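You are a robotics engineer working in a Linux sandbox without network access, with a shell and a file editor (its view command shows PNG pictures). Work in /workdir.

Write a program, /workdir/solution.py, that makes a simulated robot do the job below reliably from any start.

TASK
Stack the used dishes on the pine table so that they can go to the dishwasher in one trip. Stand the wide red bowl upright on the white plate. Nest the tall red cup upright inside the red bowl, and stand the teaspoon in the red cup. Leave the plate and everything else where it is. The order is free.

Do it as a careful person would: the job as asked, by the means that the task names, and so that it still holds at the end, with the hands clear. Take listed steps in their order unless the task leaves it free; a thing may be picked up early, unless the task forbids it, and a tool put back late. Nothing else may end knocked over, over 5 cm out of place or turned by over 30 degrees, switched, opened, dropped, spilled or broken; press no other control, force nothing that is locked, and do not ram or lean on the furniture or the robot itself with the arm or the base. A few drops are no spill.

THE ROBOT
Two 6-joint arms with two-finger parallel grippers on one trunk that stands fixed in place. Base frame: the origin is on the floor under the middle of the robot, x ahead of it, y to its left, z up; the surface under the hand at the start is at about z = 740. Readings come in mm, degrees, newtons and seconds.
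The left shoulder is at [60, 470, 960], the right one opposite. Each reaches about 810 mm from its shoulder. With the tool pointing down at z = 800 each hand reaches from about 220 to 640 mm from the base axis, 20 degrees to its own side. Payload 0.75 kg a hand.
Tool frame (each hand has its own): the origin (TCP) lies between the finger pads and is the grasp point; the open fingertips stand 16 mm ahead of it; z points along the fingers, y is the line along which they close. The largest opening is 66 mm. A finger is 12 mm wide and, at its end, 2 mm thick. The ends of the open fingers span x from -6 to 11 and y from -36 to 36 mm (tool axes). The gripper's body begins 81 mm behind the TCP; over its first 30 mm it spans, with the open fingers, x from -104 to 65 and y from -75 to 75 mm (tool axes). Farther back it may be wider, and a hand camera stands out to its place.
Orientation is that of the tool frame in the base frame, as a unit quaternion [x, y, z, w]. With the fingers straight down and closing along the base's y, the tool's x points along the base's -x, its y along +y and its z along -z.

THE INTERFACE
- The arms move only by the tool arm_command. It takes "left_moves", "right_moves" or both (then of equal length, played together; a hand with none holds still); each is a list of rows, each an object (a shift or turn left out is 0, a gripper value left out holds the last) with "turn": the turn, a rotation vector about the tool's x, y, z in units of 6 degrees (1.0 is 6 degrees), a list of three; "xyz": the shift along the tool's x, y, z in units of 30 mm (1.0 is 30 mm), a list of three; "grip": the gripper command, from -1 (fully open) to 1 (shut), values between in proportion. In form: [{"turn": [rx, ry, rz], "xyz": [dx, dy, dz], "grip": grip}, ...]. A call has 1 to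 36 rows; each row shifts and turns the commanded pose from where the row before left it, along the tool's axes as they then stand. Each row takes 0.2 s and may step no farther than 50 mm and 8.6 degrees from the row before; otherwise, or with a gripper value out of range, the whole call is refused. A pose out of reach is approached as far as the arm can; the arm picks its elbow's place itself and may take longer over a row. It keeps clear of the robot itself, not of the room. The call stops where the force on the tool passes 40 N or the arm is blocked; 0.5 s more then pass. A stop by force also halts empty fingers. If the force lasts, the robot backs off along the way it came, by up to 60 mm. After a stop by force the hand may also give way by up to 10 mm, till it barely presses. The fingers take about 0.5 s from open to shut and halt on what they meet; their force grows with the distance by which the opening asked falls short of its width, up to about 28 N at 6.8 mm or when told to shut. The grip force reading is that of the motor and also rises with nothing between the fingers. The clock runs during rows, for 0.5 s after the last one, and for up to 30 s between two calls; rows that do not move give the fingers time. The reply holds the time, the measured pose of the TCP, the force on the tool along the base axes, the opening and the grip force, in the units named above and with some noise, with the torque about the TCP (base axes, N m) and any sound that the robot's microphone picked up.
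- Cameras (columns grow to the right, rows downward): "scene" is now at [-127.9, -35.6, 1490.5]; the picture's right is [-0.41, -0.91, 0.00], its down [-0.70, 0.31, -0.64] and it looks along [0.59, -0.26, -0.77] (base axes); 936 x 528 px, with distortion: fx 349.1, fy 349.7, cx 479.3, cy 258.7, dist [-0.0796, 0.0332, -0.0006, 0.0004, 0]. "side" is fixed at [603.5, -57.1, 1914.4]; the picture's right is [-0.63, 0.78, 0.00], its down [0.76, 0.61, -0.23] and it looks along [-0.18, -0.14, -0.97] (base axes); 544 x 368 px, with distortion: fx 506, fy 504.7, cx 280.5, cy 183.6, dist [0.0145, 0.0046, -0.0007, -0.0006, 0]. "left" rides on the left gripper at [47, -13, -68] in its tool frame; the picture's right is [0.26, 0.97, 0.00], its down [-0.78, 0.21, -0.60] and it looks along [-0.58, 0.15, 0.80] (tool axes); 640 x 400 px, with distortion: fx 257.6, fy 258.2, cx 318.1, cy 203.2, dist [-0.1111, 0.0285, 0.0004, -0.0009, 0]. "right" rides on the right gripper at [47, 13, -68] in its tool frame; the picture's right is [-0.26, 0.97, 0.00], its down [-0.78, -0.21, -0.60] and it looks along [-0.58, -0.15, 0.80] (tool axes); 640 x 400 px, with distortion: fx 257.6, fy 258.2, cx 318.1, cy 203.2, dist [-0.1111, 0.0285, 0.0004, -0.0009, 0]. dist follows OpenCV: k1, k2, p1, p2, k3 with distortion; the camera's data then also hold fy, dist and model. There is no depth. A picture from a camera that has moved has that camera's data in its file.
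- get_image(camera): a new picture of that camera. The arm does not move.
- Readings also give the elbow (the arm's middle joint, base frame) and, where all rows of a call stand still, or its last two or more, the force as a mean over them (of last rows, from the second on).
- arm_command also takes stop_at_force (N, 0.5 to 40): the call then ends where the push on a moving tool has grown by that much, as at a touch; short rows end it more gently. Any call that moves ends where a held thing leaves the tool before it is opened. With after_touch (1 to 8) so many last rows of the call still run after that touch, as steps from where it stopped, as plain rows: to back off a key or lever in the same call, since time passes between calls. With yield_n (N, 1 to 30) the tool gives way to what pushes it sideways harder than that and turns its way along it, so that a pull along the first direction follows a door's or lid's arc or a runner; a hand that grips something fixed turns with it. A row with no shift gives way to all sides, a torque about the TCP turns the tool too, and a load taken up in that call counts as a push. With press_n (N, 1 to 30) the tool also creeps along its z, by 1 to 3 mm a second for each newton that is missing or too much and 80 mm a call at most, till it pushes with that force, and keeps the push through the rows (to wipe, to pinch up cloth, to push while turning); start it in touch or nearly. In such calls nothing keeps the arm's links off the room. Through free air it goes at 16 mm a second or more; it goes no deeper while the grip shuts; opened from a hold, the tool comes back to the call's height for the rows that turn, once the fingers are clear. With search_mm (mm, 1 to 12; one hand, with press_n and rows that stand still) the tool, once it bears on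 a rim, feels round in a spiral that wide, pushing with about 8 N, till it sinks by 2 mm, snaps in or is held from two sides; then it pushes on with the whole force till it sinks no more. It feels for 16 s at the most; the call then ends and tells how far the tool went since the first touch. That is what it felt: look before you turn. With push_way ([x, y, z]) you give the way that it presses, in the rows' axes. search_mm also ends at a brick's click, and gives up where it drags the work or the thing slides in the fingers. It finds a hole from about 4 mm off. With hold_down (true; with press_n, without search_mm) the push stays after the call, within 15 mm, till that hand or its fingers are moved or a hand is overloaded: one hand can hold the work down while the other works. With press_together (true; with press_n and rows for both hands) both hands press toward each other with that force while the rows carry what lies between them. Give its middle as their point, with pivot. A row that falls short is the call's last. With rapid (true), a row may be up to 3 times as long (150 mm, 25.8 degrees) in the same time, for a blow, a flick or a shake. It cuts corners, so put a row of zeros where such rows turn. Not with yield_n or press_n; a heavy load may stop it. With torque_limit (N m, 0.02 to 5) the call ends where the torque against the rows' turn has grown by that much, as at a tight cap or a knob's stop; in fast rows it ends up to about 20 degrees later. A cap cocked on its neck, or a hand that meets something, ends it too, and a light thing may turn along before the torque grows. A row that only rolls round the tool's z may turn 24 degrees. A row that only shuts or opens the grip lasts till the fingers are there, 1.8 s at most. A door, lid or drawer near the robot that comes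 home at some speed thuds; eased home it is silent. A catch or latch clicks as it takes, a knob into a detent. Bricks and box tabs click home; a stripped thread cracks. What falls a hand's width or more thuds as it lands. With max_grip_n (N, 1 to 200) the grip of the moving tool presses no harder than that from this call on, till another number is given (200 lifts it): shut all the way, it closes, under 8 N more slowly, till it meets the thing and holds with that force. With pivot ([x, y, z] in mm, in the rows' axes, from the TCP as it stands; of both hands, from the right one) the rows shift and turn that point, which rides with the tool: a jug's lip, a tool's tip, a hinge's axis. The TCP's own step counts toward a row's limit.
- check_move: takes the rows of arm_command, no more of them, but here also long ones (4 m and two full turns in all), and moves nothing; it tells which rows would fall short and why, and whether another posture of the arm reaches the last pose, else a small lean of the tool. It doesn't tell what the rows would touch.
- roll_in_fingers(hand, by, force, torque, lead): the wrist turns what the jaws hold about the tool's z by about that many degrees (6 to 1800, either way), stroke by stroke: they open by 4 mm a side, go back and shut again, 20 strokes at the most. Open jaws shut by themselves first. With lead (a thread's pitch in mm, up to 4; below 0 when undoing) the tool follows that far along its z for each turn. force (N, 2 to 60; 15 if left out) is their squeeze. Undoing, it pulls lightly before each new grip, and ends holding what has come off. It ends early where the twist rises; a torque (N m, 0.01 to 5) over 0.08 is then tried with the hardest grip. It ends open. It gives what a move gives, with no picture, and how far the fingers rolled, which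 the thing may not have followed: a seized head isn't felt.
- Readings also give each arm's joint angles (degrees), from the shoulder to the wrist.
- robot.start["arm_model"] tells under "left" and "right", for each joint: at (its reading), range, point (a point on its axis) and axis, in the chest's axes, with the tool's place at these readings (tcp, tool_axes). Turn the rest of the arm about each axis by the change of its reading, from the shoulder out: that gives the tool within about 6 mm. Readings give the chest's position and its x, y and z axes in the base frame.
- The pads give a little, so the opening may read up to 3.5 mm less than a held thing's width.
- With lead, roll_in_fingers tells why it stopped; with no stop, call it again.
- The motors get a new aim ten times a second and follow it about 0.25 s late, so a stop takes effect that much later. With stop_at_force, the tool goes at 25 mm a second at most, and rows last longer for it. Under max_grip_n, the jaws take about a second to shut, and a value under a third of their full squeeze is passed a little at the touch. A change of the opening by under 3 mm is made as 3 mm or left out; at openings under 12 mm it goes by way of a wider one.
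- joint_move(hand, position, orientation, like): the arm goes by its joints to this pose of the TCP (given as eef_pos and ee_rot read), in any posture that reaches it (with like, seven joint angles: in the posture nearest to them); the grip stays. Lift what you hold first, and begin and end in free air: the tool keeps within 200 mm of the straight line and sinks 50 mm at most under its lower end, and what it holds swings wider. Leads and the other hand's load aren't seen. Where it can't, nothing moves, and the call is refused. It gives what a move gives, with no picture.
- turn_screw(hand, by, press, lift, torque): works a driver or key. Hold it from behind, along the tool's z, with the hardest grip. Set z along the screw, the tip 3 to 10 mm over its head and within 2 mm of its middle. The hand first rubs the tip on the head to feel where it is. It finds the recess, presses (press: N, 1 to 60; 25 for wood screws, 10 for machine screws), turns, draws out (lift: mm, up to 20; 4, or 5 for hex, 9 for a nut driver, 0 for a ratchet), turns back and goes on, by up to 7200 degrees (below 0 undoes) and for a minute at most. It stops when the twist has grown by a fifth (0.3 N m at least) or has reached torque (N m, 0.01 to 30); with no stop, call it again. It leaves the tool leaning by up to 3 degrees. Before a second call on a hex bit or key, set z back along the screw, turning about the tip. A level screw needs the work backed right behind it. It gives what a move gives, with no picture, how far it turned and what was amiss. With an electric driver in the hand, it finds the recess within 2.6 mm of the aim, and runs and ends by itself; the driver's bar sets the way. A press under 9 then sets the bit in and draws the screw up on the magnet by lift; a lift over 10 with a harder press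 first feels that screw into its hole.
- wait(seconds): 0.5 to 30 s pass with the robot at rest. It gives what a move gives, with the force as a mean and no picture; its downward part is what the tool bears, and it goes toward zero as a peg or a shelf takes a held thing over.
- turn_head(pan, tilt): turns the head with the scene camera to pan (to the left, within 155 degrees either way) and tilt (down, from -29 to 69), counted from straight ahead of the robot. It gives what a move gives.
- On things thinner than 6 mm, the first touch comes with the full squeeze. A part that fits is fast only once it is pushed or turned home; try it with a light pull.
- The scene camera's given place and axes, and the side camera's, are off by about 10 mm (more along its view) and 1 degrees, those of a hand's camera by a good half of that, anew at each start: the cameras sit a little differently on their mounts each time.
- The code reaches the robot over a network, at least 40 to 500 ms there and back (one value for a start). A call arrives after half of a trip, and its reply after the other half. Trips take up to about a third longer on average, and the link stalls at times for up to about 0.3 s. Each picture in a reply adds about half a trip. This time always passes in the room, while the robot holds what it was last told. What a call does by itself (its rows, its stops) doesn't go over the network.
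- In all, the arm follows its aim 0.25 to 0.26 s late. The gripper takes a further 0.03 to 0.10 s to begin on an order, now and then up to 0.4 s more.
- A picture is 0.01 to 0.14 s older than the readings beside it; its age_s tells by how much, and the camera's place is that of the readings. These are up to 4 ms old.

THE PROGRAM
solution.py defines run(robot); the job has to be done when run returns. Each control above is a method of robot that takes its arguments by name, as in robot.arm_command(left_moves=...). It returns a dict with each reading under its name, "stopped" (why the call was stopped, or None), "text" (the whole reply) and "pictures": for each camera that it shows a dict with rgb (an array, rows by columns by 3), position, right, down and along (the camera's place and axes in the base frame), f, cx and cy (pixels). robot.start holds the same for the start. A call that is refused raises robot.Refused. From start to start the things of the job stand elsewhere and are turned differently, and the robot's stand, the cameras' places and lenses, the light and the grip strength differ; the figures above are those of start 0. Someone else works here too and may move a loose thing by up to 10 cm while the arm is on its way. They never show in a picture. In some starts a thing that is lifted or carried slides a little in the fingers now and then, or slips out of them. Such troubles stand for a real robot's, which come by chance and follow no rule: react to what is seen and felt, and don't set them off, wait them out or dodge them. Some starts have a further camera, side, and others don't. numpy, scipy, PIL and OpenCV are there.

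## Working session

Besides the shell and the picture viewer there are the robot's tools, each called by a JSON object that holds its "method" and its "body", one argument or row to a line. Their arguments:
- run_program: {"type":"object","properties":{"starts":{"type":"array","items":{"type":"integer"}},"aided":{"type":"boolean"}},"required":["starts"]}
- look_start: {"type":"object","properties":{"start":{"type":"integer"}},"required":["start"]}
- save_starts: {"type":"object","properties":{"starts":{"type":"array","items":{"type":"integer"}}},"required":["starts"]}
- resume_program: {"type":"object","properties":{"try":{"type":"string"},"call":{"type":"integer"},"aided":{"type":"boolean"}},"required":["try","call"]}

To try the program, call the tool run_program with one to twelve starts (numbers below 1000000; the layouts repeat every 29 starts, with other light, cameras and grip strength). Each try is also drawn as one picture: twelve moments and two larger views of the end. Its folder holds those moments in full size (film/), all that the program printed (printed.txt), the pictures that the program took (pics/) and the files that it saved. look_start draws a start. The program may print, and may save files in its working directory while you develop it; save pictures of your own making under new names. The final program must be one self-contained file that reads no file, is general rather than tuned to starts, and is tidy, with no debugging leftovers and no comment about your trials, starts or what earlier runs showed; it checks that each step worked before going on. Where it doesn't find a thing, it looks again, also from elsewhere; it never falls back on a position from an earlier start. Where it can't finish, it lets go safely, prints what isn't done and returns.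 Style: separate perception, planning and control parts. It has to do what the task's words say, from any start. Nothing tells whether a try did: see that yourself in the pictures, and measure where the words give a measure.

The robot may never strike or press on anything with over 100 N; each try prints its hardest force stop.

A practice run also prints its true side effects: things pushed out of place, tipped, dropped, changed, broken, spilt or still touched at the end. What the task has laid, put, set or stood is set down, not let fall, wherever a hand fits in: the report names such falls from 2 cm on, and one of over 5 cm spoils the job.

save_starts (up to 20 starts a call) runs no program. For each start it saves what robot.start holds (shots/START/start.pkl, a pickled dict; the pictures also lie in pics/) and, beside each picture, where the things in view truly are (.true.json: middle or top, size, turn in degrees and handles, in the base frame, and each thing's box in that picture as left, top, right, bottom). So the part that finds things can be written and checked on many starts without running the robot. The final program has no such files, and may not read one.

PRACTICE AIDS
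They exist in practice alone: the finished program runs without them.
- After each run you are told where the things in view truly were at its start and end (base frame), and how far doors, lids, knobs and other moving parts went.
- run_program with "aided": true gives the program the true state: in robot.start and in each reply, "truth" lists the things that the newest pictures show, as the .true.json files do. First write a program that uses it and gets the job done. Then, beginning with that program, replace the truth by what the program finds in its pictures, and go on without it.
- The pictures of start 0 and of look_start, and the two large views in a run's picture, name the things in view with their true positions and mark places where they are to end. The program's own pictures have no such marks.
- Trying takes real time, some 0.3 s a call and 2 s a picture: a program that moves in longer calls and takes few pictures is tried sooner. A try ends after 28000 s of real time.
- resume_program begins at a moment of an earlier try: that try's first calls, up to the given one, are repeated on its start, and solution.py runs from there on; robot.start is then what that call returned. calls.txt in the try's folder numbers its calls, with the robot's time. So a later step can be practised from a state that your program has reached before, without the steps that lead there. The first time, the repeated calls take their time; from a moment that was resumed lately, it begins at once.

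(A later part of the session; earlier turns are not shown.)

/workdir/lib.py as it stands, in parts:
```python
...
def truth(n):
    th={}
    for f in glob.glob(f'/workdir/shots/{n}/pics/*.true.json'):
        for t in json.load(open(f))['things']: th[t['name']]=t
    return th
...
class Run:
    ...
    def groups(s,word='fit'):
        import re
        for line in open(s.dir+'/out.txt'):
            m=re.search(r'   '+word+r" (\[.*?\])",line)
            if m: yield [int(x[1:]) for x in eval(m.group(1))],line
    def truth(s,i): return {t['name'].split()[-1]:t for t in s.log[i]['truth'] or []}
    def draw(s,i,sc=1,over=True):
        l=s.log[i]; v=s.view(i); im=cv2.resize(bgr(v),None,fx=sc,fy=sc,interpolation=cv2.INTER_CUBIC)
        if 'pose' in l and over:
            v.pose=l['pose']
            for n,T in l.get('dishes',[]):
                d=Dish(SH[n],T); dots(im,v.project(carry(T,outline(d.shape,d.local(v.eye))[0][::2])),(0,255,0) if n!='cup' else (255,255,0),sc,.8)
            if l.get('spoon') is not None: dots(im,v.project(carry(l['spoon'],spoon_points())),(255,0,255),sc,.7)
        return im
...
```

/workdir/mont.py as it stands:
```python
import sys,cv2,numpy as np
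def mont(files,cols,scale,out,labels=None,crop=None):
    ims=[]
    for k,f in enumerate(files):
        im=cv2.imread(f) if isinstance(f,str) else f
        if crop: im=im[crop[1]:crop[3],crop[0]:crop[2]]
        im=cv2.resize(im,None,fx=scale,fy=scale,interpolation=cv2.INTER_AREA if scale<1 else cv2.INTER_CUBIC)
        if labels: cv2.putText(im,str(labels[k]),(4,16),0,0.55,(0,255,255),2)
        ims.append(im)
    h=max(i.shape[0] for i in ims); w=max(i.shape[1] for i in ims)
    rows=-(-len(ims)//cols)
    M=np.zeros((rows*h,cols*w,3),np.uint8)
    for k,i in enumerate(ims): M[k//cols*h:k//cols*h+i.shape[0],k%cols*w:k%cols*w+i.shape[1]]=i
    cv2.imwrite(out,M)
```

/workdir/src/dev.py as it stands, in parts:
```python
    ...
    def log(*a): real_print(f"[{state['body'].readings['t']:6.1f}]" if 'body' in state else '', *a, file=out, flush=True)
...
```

```bash
cd /workdir && awk '$0 ~ /^\[ *(5[0-9]|6[0-9]|11[0-9]|12[0-5])\./' runs/019_start61/out.txt | cut -c1-260; grep -n "left the tool" -B12 -A4 runs/018_start61/out.txt | cut -c1-200 | head -80
```

```text
[  50.0]       l pace10 at [271.1 149.7 779.8] off [ 6.8 -5.   9.8] 1.6deg F [2.3, -3.0, 5.0] w 40.0
[  51.1]       l pace10 at [266.1 154.  772.4] off [ 1.9 -0.6  2.4] 0.6deg F [2.2, -2.2, 4.7] w 40.0
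[  52.0]       l pace10 at [264.5 154.1 770.4] off [ 0.2 -0.5  0.4] 0.3deg F [1.6, -0.9, 4.2] w 40.0
[  52.0]    spoon ['l15'] 0.62 [258.5 158.  747. ] yaw -32 z 742 err[-4.5  2.   0. ] T(-33.0, 0, [740.0, 754.0])
[  53.3]    left grip 26.0 -> 25.9 0.1 [264.3 154.4 770.4] F [-0.6, 2.4, 3.0]
[  54.2]       l pace10 at [262.5 156.9 763.1] off [-2.7  3.3 -0.9] 0.8deg F [-4.2, 6.1, 5.6] w 25.9
[  55.1]       l pace10 at [263.6 154.5 763.7] off [-1.7  0.8 -0.3] 0.4deg F [-7.4, 9.5, 3.3] w 25.9
[  57.4]    touch [264.7 153.5 758.3] [-7.3, 10.5, 11.6] tips 742.3
[  58.4]       l pace4 at [264.5 153.7 758.3] off [-0.8  0.1 -3.3] 0.3deg F [-3.2, 3.0, 1.8] w 25.9
[  59.5]    left grip 0 -> 4.8 33.2 [264.3 153.6 758.4] F [-1.1, 0.2, 1.6]
[  62.0] TROUBLE the left arm stopped: stopped in row 5 (left hand): the held thing left the tool; the commanded pose is now the measured one
[  62.0] RESULT the left arm stopped: stopped in row 5 (left hand): the held thing left the tool; the commanded pose is now the measured one
[  62.0] withdraw
[  65.5]       l pace36 at [ 315.3  433.1 1087. ] off [ 0.   0.  -1.9] 0.6deg F [7.8, 0.3, 1.1] w 0.0
[  67.7]    left grip 66.0 -> 65.6 0.0 [ 313.8  433.6 1087.2] F [1.2, 0.4, -1.5]
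[  67.7] TRUE {'name': 'teaspoon', 'centre': [251.0, 169.0, 747.0], 'size': [140.0, 29.0, 14.0], 'yaw': -32.0, 'tilt': 13, 'foot_top_z': [737.0, 758.0], 'handles': [[235.0, 179.0, 747.0]]}
[  67.7] take_spoon
[ 110.7]    left grip 26.0 -> 25.6 0.1 [373.2 216.3 775.4] F [1.4, -1.6, 4.9]
[ 111.6]       l pace10 at [372.1 218.9 767.9] off [-3.   1.9  1.6] 0.3deg F [-7.4, 6.9, 5.9] w 25.6
[ 112.4]       l pace10 at [374.1 216.4 766.7] off [-1.  -0.6  0.5] 0.3deg F [-7.6, 7.3, 6.4] w 25.6
[ 114.7]    touch [375.4 216.3 760.1] [-8.9, 8.6, 12.3] tips 741.7
[ 115.8]       l pace4 at [374.7 217.3 760.2] off [-0.4  0.2 -2.4] 0.5deg F [1.5, 0.6, -3.0] w 25.9
[ 116.9]    left grip 0 -> 7.4 32.5 [375.5 216.4 760.7] F [3.4, -4.0, -0.3]
[ 116.9] PIC 22
[ 119.3] TROUBLE the left arm stopped: stopped in row 5 (left hand): the held thing left the tool; the commanded pose is now the measured one
[ 119.3] RESULT the left arm stopped: stopped in row 5 (left hand): the held thing left the tool; the commanded pose is now the measured one
[ 119.3] withdraw
[ 123.6]       l pace36 at [ 312.7  436.2 1085. ] off [-2.6  3.1 -3.9] 0.6deg F [1.7, -1.6, -7.8] w 0.0
273-[ 360.0] take_spoon
274-[ 364.5]       l pace36 at [350.2 198.4 808.7] off [ 1.3 -0.1  5.6] 0.8deg F [1.5, -3.0, 3.9] w 65.9
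275-[ 364.5]    spoon ['l96'] 0.65 [415.1 199.  747. ] yaw 1 z 742
276-[ 365.9]    left grip 40 -> 39.7 0.0 [349.1 197.9 807.5] F [-0.2, 1.5, 4.0]
277-[ 367.4]       l pace10 at [352.7 199.6 774.6] off [-3.2  1.7  2.6] 0.1deg F [-6.6, 5.8, 7.1] w 39.7
278-[ 368.3]       l pace10 at [355.  198.6 771.7] off [-0.8  0.7 -0.4] 0.2deg F [-5.6, 7.9, 5.9] w 39.7
279-[ 368.3]    spoon ['l97'] 0.54 [415.1 199.  747. ] yaw 1 z 742
280-[ 369.6]    left grip 26.0 -> 25.9 0.0 [356.2 198.  771.8] F [-5.3, 6.1, 5.9]
281-[ 370.5]       l pace10 at [356.  198.6 766.2] off [0.1 0.6 0.2] 0.2deg F [-5.2, 6.9, 6.3] w 25.9
282-[ 372.8]    touch [355.8 198.2 760.1] [-7.0, 7.8, 8.6] tips 742.0
283-[ 373.9]       l pace4 at [355.2 199.1 760.2] off [-0.6  1.1 -2.7] 0.7deg F [0.7, -0.5, -5.1] w 25.9
284-[ 375.0]    left grip 0 -> 7.7 32.9 [355.  199.3 760.6] F [0.4, 0.6, 0.7]
285:[ 377.3] TROUBLE the left arm stopped: stopped in row 5 (left hand): the held thing left the tool; the commanded pose is now the measured one
286:[ 377.3] PRINT Trying again: the left arm stopped: stopped in row 5 (left hand): the held thing left the tool; the commanded pose is now the measured one
287-[ 377.3] withdraw
288-[ 381.8]       l pace36 at [ 315.6  437.1 1085.8] off [-0.4  1.6 -5.6] 0.7deg F [1.2, -0.5, -7.6] w 0.0
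289-[ 384.4]    left grip 66.0 -> 65.9 0.0 [ 314.6  436.7 1088. ] F [2.7, 1.0, 3.3]
290-[ 387.4]       r pace36 at [ 312.8 -424.2 1097.5] off [-1.6  1.6  2.8] 1.2deg F [12.7, -1.4, 7.5] w 65.9
--
300-[ 392.4] take_spoon
301-[ 397.3]       l pace36 at [345.8 219.6 808.8] off [ 2.5 -0.6  5.7] 0.8deg F [2.0, -2.1, 4.6] w 65.9
302-[ 397.3]    spoon ['l101'] 0.71 [405.3 209.5 747. ] yaw -9 z 742
303-[ 398.8]    left grip 40 -> 40.0 0.0 [344.7 219.3 807.3] F [1.4, 0.1, 4.0]
304-[ 400.2]       l pace10 at [344.6 220.3 774.9] off [-2.1  1.5  2.8] 0.5deg F [-5.5, 5.9, 7.4] w 40.0
305-[ 401.1]       l pace10 at [346.8 219.4 771.5] off [ 0.   0.6 -0.5] 0.2deg F [-5.0, 6.3, 8.2] w 40.0
306-[ 401.1]    spoon ['l102'] 0.64 [407.3 209.5 747. ] yaw -8 z 742
307-[ 402.5]    left grip 26.0 -> 25.9 0.1 [347.3 219.7 771.7] F [-3.3, 7.1, 4.5]
308-[ 403.5]       l pace10 at [347.8 219.  765.8] off [-0.9  0.7 -0.2] 0.4deg F [-4.4, 6.1, 8.0] w 25.9
309-[ 405.7]    touch [348.4 218.3 760.3] [-6.6, 6.5, 8.9] tips 742.2
310-[ 406.8]       l pace4 at [348.3 220.  760.9] off [-0.4  1.8 -2.6] 0.7deg F [-0.1, -1.0, -6.2] w 26.2
311-[ 407.9]    left grip 0 -> 1.9 32.3 [348.2 219.9 761.1] F [-0.2, -1.9, -0.3]
312:[ 410.0] TROUBLE the left arm stopped: stopped in row 5 (left hand): the held thing left the tool; the commanded pose is now the measured one
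313:[ 410.0] PRINT Trying again: the left arm stopped: stopped in row 5 (left hand): the held thing left the tool; the commanded pose is now the measured one
314-[ 410.0] withdraw
315-[ 414.8]       l pace36 at [ 314.2  437.6 1086.3] off [-1.9  2.  -5.2] 0.7deg F [1.4, -1.5, -7.8] w 0.0
316-[ 417.8]    left grip 66.0 -> 65.9 0.1 [ 314.5  435.9 1088.6] F [-3.3, -1.5, -4.1]
317-[ 420.8]       r pace36 at [ 312.  -426.7 1100. ] off [-2.5 -0.8  5.1] 1.0deg F [13.0, -0.9, 7.9] w 65.9
--
326-[ 425.6]       r pace36 at [ 383.9 -252.4 1092.1] off [-3.4 -4.  10.5] 1.7deg F [-16.1, -3.3, -7.3] w 65.9
327-[ 425.6] take_spoon
328-[ 430.3]       l pace36 at [344.5 226.6 808.8] off [ 4.7 -0.4  5.8] 0.8deg F [2.2, -1.9, 5.2] w 65.9
329-[ 430.3]    spoon ['l106'] 0.66 [404. 227. 747.] yaw 2 z 742
330-[ 431.6]    left grip 40 -> 39.7 0.0 [343.1 225.9 807.8] F [1.7, -1.6, 6.7]
331-[ 433.2]       l pace10 at [342.7 226.4 772.9] off [-2.2  1.4  0.9] 0.3deg F [-5.5, 7.5, 7.4] w 39.7
332-[ 433.2]    spoon ['l107'] 0.57 [404.5 227.5 747. ] yaw 2 z 742
333-[ 434.6]    left grip 26.0 -> 25.9 0.1 [343.5 224.9 773.6] F [-3.7, 4.6, 5.0]
334-[ 435.5]       l pace10 at [343.7 225.6 768. ] off [-1.6  0.2  1.9] 0.4deg F [-5.4, 6.4, 7.3] w 25.9
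335-[ 437.8]    touch [343.4 225.8 760.5] [-7.8, 8.2, 13.0] tips 742.3
336-[ 438.8]       l pace4 at [343.5 226.4 760.6] off [-1.8  0.9 -1. ] 0.4deg F [-2.6, 1.9, -0.4] w 25.9
337-[ 440.1]    left grip 0 -> 7.4 32.9 [343.5 226.7 760.5] F [-3.4, 2.7, -0.7]
338:[ 442.3] TROUBLE the left arm stopped: stopped in row 5 (left hand): the held thing left the tool; the commanded pose is now the measured one
339:[ 442.3] PRINT Trying again: the left arm stopped: stopped in row 5 (left hand): the held thing left the tool; the commanded pose is now the measured one
340-[ 442.3] withdraw
341-[ 447.4]       l pace36 at [ 314.1  436.4 1089.9] off [-2.   0.7 -1.7] 0.6deg F [1.2, -1.5, -7.6] w 0.0
342-[ 450.1]    left grip 66.0 -> 65.9 0.2 [ 313.5  436.1 1089.8] F [2.8, -1.0, 2.3]
343-[ 452.4]       r pace36 at [ 310.9 -425.7 1102.6] off [-3.6  0.3  7.6] 1.2deg F [12.1, -1.5, 8.0] w 65.9
--
356-[ 463.0]    left grip 40 -> 40.0 0.1 [447.7 265.1 801. ] F [-2.7, 1.0, 1.9]
357-[ 464.5]       l pace10 at [448.5 264.4 774.3] off [2. 1. 2.] 0.6deg F [4.1, 0.2, 4.5] w 40.0
358-[ 465.4]       l pace10 at [446.9 263.5 772. ] off [ 0.4  0.  -0.3] 0.3deg F [-1.9, 0.8, 4.9] w 40.0
359-[ 465.4]    spoon ['l112'] 0.30 [389.5 269.5 747. ] yaw 174 z 742
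360-[ 466.7]    left grip 26.0 -> 25.9 0.0 [445.6 262.6 771.2] F [-5.7, 2.8, 3.5]
361-[ 467.6]       l pace10 at [444.2 263.2 766.2] off [-2.8  0.3 -0.1] 0.6deg F [-9.8, 4.4, 5.0] w 25.9
362-[ 469.9]    touch [444.3 263.2 763.6] [-12.6, 6.2, 9.6] tips 745.3
363-[ 471.1]       l pace4 at [444.3 263.2 765.3] off [-2.7  0.3 -1.4] 0.8deg F [-9.3, 3.4, 4.8] w 24.0
364-[ 472.4]    left grip 0 -> 22.7 31.3 [444.4 262.8 766.4] F [-1.9, -0.8, 8.2]
365-[ 472.4] TROUBLE the left hand holds nothing
366-[ 472.4] PRINT Trying again: the left hand holds nothing
367-[ 472.4] withdraw
368:[ 474.3] TROUBLE the left arm stopped: stopped in row 3 (left hand): the held thing left the tool; the commanded pose is now the measured one
369:[ 474.3] PRINT Trying again: the left arm stopped: stopped in row 3 (left hand): the held thing left the tool; the commanded pose is now the measured one
370-[ 474.3] withdraw
371-[ 477.8]       l pace36 at [ 313.9  436.4 1094.5] off [-2.1  0.6  2.7] 1.0deg F [9.6, 0.5, 7.8] w 0.0
372-[ 480.4]    left grip 66.0 -> 65.9 0.1 [ 313.7  436.5 1093.2] F [3.2, -0.1, 1.7]
373-[ 483.5]       r pace36 at [ 308.1 -426.5 1103.8] off [-6.5 -0.4  8.8] 1.7deg F [12.4, -0.3, 4.6] w 65.9
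--
412-[ 523.1] take_spoon
413-[ 533.4]       l pace36 at [296.8 207.  807.3] off [ 2.2 -2.1  6.3] 0.7deg F [2.0, -1.7, 5.2] w 65.9
414-[ 533.4]    spoon ['l121'] 0.56 [287.3 201.4 747. ] yaw 40 z 742
415-[ 534.7]    left grip 40 -> 40.0 0.2 [295.9 207.4 805.1] F [-1.4, 0.8, 3.9]
```

```bash
cd /workdir && ls runs/019_start61 runs/019_start61/film; grep -n "left the tool" -B3 -A3 runs/019_start61/calls.txt | cut -c1-400 | head -40
```

```text
runs/019_start61:
calls.txt
film
film.png
log.pkl
out.txt
pics
printed.txt
solution.py

runs/019_start61/film:
00_0s.png
01_19s.png
02_44s.png
03_62s.png
04_79s.png
05_102s.png
06_127s.png
07_154s.png
08_177s.png
09_200s.png
10_229s.png
11_249s.png
```

```bash
cd /workdir && for d in runs/01[3-9]_*; do n=$(grep -c "take_spoon" $d/out.txt); l=$(grep "TROUBLE" $d/out.txt | grep -E "left the tool|holds nothing" | sed 's/.*\[ *\([0-9.]*\)\].*row \([0-9]*\).*/\1:r\2/; s/.*\[ *\([0-9.]*\)\].*holds nothing/\1:none/' | tr '\n' ' '); w=$(awk '/take_spoon/{s=1} /take_dish/{s=0} s&&/grip 0 ->/{for(i=1;i<=NF;i++) if($i=="->") printf "%s/%s ", $(i+1), $(i+2)}' $d/out.txt); mv=$(grep -c "has moved" $d/out.txt); echo "$d takes $n moved $mv widths $w lost $l"; done
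```

```text
runs/013_start4 takes 2 moved 0 widths 4.8/32.9 8.0/32.9  lost 
runs/013_start6 takes 2 moved 0 widths 4.8/33.4 8.2/33.1  lost 
runs/013_start7 takes 1 moved 0 widths  lost 
runs/014_start10 takes 1 moved 0 widths 8.1/33.2  lost 
runs/014_start11 takes 1 moved 0 widths 8.1/21.0  lost 
runs/014_start12 takes 2 moved 2 widths 4.8/25.1 8.3/25.3  lost 
runs/014_start7 takes 2 moved 0 widths 4.6/33.0 8.1/32.6  lost 211.4:r7 
runs/014_start8 takes 2 moved 0 widths 5.1/32.7 8.0/32.7  lost 
runs/014_start9 takes 0 moved 0 widths  lost 
runs/015_start14 takes 1 moved 2 widths 8.1/33.2  lost 
runs/015_start15 takes 2 moved 0 widths 5.0/32.8 7.9/33.3  lost 
runs/015_start17 takes 1 moved 0 widths 7.9/32.3  lost 
runs/015_start18 takes 1 moved 0 widths 8.0/32.6  lost 
runs/015_start19 takes 2 moved 0 widths 4.9/31.7 8.1/32.0  lost 
runs/015_start21 takes 1 moved 2 widths 8.0/30.3  lost 
runs/015_start22 takes 0 moved 0 widths  lost 
runs/015_start24 takes 2 moved 0 widths 7.8/33.2  lost 
runs/015_start25 takes 2 moved 0 widths 4.6/33.2 8.0/33.2  lost 
runs/015_start26 takes 2 moved 0 widths 1.9/32.7 7.8/32.6  lost 
runs/015_start27 takes 1 moved 0 widths 7.8/32.8  lost 
runs/015_start9 takes 1 moved 8 widths 8.2/27.7  lost 57.0:none 
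runs/016_start9 takes 0 moved 0 widths  lost 
runs/017_start9 takes 0 moved 0 widths  lost 
runs/018_start58 takes 16 moved 0 widths 5.1/28.2 1.9/27.6 5.0/27.8  lost 
runs/018_start59 takes 2 moved 0 widths 4.8/33.1 8.0/32.9  lost 
runs/018_start60 takes 2 moved 0 widths 4.5/24.2 7.7/24.3  lost 
runs/018_start61 takes 14 moved 0 widths 4.8/33.0 7.7/32.9 1.9/32.3 7.4/32.9 22.7/31.3 5.4/32.9 5.4/32.9 5.4/32.8 8.0/33.0  lost 377.3:r5 410.0:r5 442.3:r5 472.4:none 474.3:r3 546.6:r5 
runs/018_start62 takes 2 moved 2 widths 4.9/31.3 8.0/32.1  lost 
runs/018_start63 takes 1 moved 0 widths 8.2/24.2  lost 
runs/018_start64 takes 1 moved 0 widths 8.0/32.9  lost 
runs/018_start71 takes 1 moved 0 widths 7.9/32.9  lost 
runs/018_start74 takes 4 moved 0 widths 8.0/32.8 7.4/32.9 4.8/33.0 7.6/33.3  lost 178.7:r11 214.4:r20 
runs/018_start78 takes 1 moved 2 widths 8.0/30.8  lost 
runs/018_start81 takes 1 moved 0 widths 7.8/33.1  lost 
runs/018_start86 takes 2 moved 0 widths 4.6/30.5 7.9/31.9  lost 
runs/019_start61 takes 20 moved 0 widths 4.8/33.2 4.8/33.4 7.4/32.5 8.0/32.9  lost 62.0:r5 119.3:r5 
runs/019_start74 takes 21 moved 0 widths 5.0/32.4 8.2/32.9  lost 
```

```bash
cd /workdir && cat t23.py; for s in 58 61; do grep -n "spoon \['[lr][0-9]*'\]" runs/018_start$s/out.txt | cut -c1-100; done; grep -h "spoon \['[lr][0-9]*'\]" runs/01[3-5]*/out.txt | wc -l
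```

```text
from lib import *
ims=[];lab=[]
for n,idx in (('018_start58',(48,61,62,56)),('018_start61',(52,56,91,96))):
    r=Run(n)
    for i in idx:
        v=r.view(i); P=r.log[i]['spoon']; v.pose=r.log[i]['pose']
        fl=[sample(v.maps["wood"], v.project(carry(P, SPOON * [1, sign, 0] + 12 * sign * Y))).mean(-1) for sign in (-1,1)]
        ims.append(r.draw(i)); lab.append(f"{n[4:]} {i} raw {spoon_likeness(v,P,1.0):.2f} flanks {fl[0]:.2f} {fl[1]:.2f}")
mont(ims,2,1,'v/a.png',lab)
115:[ 165.2]    spoon ['r48'] 0.26 [262.4 -48.1 747. ] yaw -170 z 742
129:[ 181.5]    spoon ['r52'] 0.05 [ 646.1 -834.8  747. ] yaw 117 z 742
143:[ 197.4]    spoon ['r56'] 0.58 [271.4 -47.5 747. ] yaw -169 z 742
147:[ 201.6]    spoon ['r57'] 0.49 [268.9 -48.  747. ] yaw -170 z 742
176:[ 241.8]    spoon ['r61'] 0.31 [372.3 -81.8 747. ] yaw 119 z 742
180:[ 246.2]    spoon ['r62'] 0.18 [374.3 -90.8 747. ] yaw 123 z 742
198:[ 264.7]    spoon ['r66'] 0.32 [373.  -83.1 747. ] yaw 119 z 742
202:[ 269.0]    spoon ['r67'] 0.17 [375.5 -92.1 747. ] yaw 123 z 742
218:[ 289.2]    spoon ['r71'] 0.37 [372.3 -85.2 747. ] yaw -66 z 742
223:[ 294.8]    spoon ['r72'] 0.29 [375.3 -88.7 747. ] yaw -58 z 742
238:[ 312.4]    spoon ['r76'] 0.12 [310.9  -5.3 747. ] yaw -42 z 742
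260:[ 343.1]    spoon ['l83'] 0.08 [445.  414.4 747. ] yaw -114 z 742
276:[ 356.1]    spoon ['r87'] 0.29 [371.9 -80.9 747. ] yaw 119 z 742
302:[ 401.8]    spoon ['r95'] 0.41 [377.  -93.6 747. ] yaw -67 z 742
306:[ 406.0]    spoon ['r96'] 0.38 [374.5 -88.1 747. ] yaw -69 z 742
333:[ 443.9]    spoon ['r100'] 0.43 [ 447.4 -120.   747. ] yaw -174 z 742
336:[ 447.2]    spoon ['r101'] 0.44 [ 446.9 -120.   747. ] yaw -175 z 742
365:[ 489.3]    spoon ['r105'] 0.29 [363.7 -67.7 747. ] yaw -66 z 742
410:[ 554.0]    spoon ['r119'] 0.29 [371.4 -75.4 747. ] yaw 119 z 742
433:[ 588.3]    spoon ['r126'] 0.27 [322.   13.9 747. ] yaw -66 z 742
458:[ 631.8]    spoon ['r134'] 0.35 [372.7 -86.7 747. ] yaw -64 z 742
462:[ 636.2]    spoon ['r135'] 0.27 [377.2 -86.2 747. ] yaw -56 z 742
511:[ 717.4]    spoon ['r150'] 0.05 [ 582.1 -843.5  747. ] yaw 16 z 742
110:[ 139.5]    spoon ['l48'] 0.14 [299.1 216.5 747. ] yaw -27 z 742
124:[ 152.6]    spoon ['l52'] 0.22 [264.6 184.4 747. ] yaw -12 z 742
138:[ 166.9]    spoon ['l56'] 0.21 [264.5 184.5 747. ] yaw -12 z 742
164:[ 207.4]    spoon ['l65'] 0.22 [356.7 146.2 747. ] yaw 147 z 742
214:[ 280.5]    spoon ['l82'] 0.28 [269.7 185.5 747. ] yaw 177 z 742
241:[ 323.4]    spoon ['l91'] 0.72 [263.6 184.9 747. ] yaw -12 z 742
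245:[ 327.2]    spoon ['l92'] 0.66 [261.6 185.4 747. ] yaw -12 z 742
275:[ 364.5]    spoon ['l96'] 0.65 [415.1 199.  747. ] yaw 1 z 742
279:[ 368.3]    spoon ['l97'] 0.54 [415.1 199.  747. ] yaw 1 z 742
302:[ 397.3]    spoon ['l101'] 0.71 [405.3 209.5 747. ] yaw -9 z 742
306:[ 401.1]    spoon ['l102'] 0.64 [407.3 209.5 747. ] yaw -8 z 742
329:[ 430.3]    spoon ['l106'] 0.66 [404. 227. 747.] yaw 2 z 742
332:[ 433.2]    spoon ['l107'] 0.57 [404.5 227.5 747. ] yaw 2 z 742
355:[ 461.6]    spoon ['l111'] 0.31 [389. 270. 747.] yaw 174 z 742
359:[ 465.4]    spoon ['l112'] 0.30 [389.5 269.5 747. ] yaw 174 z 742
383:[ 492.3]    spoon ['l116'] 0.34 [386.5 278.5 747. ] yaw 172 z 742
387:[ 496.1]    spoon ['l117'] 0.38 [389.5 277.5 747. ] yaw 172 z 742
414:[ 533.4]    spoon ['l121'] 0.56 [287.3 201.4 747. ] yaw 40 z 742
418:[ 537.1]    spoon ['l122'] 0.57 [285.8 199.9 747. ] yaw 40 z 742
438:[ 564.1]    spoon ['l126'] 0.55 [277.1 201.6 747. ] yaw 40 z 742
442:[ 567.9]    spoon ['l127'] 0.59 [276.1 200.6 747. ] yaw 40 z 742
471:[ 604.6]    spoon ['l131'] 0.52 [357.9 199.5 747. ] yaw -180 z 742
477:[ 610.1]    spoon ['l132'] 0.55 [357.4 199.5 747. ] yaw -180 z 742
58
```

```bash
cd /workdir && cat > t23.py <<'EOF'
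from lib import *
ims=[];lab=[]
for n,idx in (('018_start58',(48,61,62,72)),('018_start61',(52,111,112,122))):
    r=Run(n)
    for i in idx:
        ims.append(r.draw(i)); lab.append(f"{n[4:]} {i}")
mont(ims,2,1,'v/a.png',lab)
EOF
python3 t23.py
```

```text
(no output)
```

View /workdir/v/a.png

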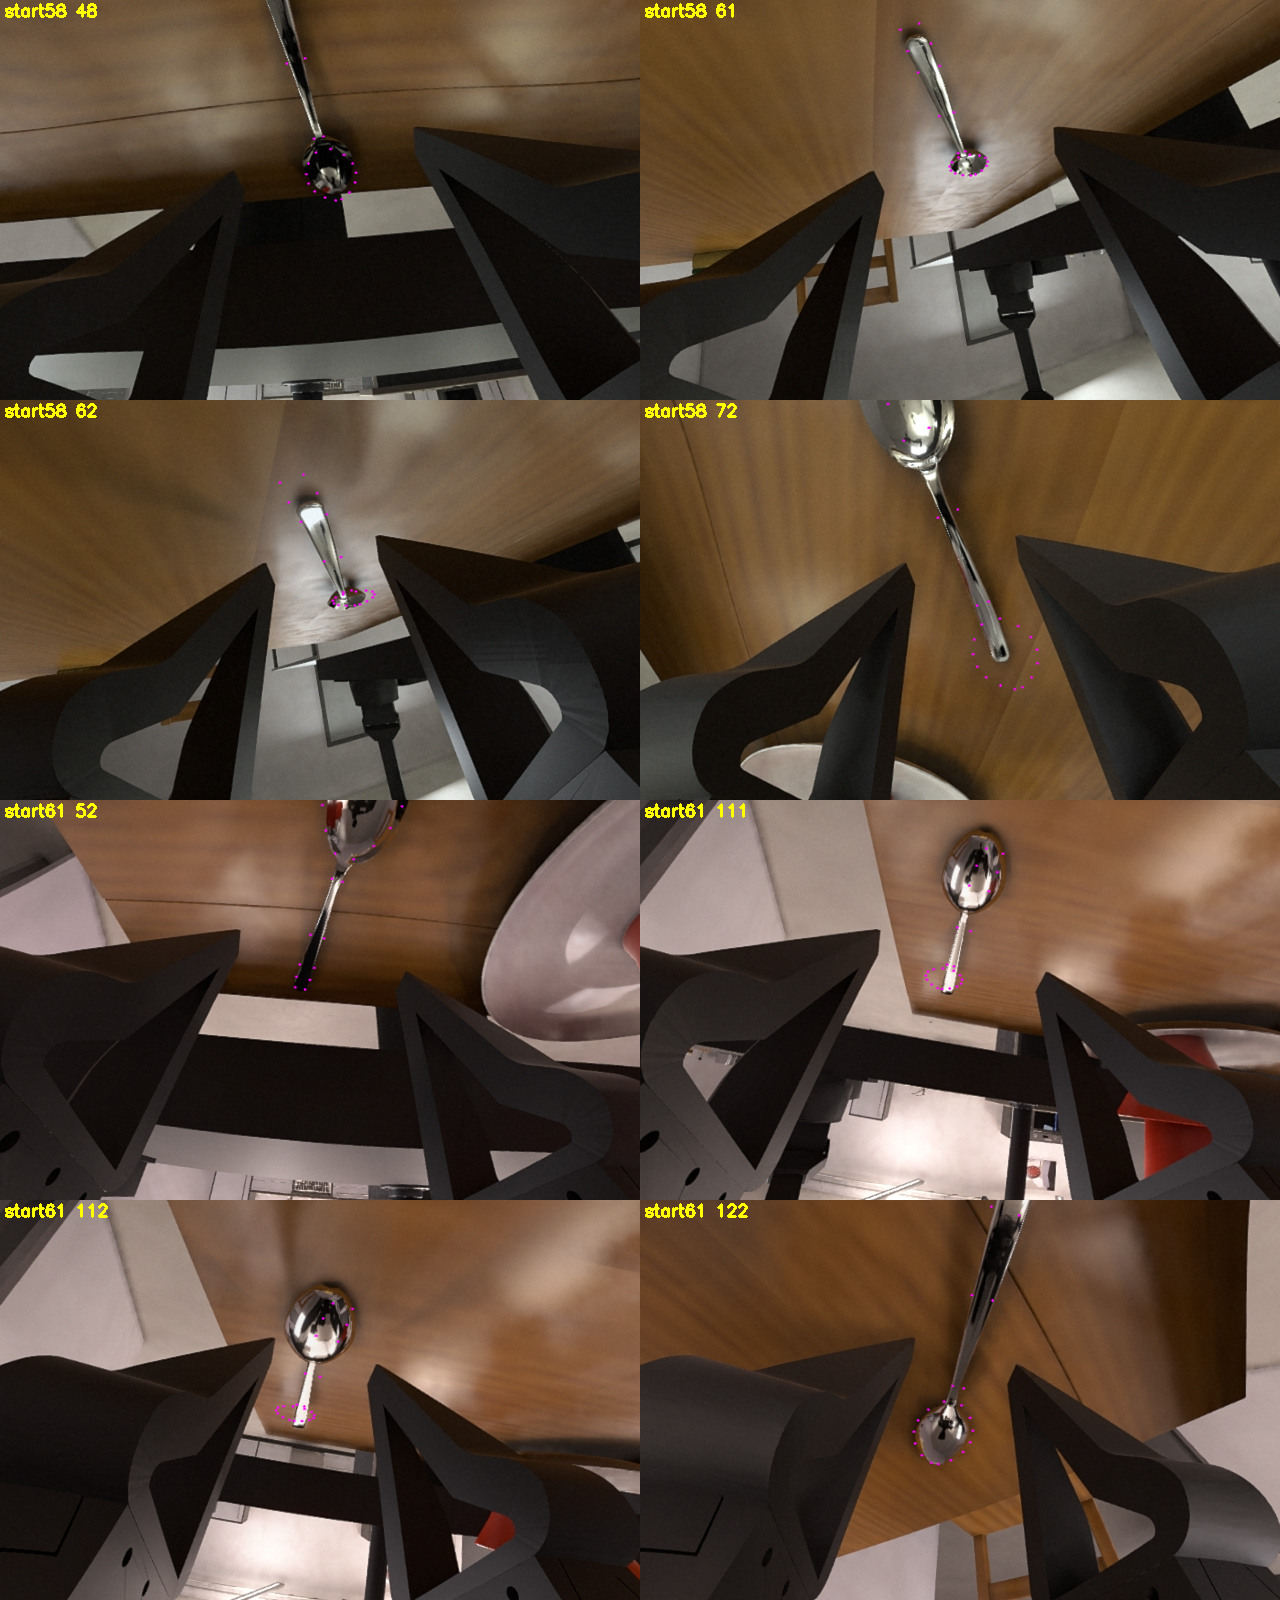

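```bash
cd /workdir && cat > t26.py <<'EOF'
# cache of close-ups: (run, index, pose at the time, truth)
from lib import *
import re
out=[]
for d in sorted(glob.glob('runs/01[3-9]_*')):
    n=d.split('/')[1]
    try: r=Run(n)
    except Exception as e: continue
    for idx,line in r.groups('spoon'):
        if len(idx)==1 and r.log[idx[0]]['cam']!='scene':
            i=idx[0]; l=r.log[i]
            if l.get('spoon') is None: continue
            t=r.truth(i).get('teaspoon')
            out.append((n,i,l['spoon'],t))
print(len(out), sum(o[3] is not None for o in out))
pickle.dump(out,open('closeups.pkl','wb'))
EOF
python3 t26.py; cat t22.py
```

```text
189 109
# find_spoon regression over the surveys of logged runs (also those where the spoon is in the cup)
from lib import *
import re
for d in sorted(glob.glob('runs/'+sys.argv[1]+'*')):
    n=d.split('/')[1]; r=Run(n); lines=open(d+'/out.txt').read().split('\n'); sv=[]
    for k,l in enumerate(lines):
        if l.endswith('] survey'):
            for m in lines[k:k+4]:
                mm=re.search(r"fit (\[.*?\])",m)
                if mm: sv.append([int(x[1:]) for x in eval(mm.group(1))]); break
    votes=0
    cal=[i for i in range(sv[0][0]) if r.log[i]['cam']!='scene']
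    ds=[Dish(SH[a],T) for a,T in r.log[sv[0][0]]['dishes']]; rig=r.rig(sv[0][0]); vs=[r.view(i) for i in cal]
    for v in vs: rig.place(v)
    votes=witnesses(vs,FLOOR_PLAN,ds)
    for j,idx in enumerate(sv[:6]):
        vs=[r.view(i) for i in idx]
        for v in vs: v.pose=r.log[v.n]['pose']
        ds=[Dish(SH[a],T) for a,T in r.log[idx[0]]['dishes']]
        votes=votes+witnesses(vs,FLOOR_PLAN,ds); table=find_table(*votes)
        if j<2: continue
        P,sc=find_spoon(vs,table); t=r.truth(idx[-1]).get('teaspoon'); c=carry(P,np.array([[70,0,7.]]))[0]
        e=np.linalg.norm(c-t['centre']) if t else -1
        P2,sc2=find_spoon(vs,table,[P]) if 0<e<20 else (P,sc)
        c2=carry(P2,np.array([[70,0,7.]]))[0]
        print(n,idx,f"sc{sc:.2f}",c,f'err{e:.0f}','true z',t and t['centre'][2],[round(float(lying_likeness(v,P,1.0)),2) for v in vs],f'next {sc2:.2f} at {np.linalg.norm(c2-c):.0f}',flush=True)
```

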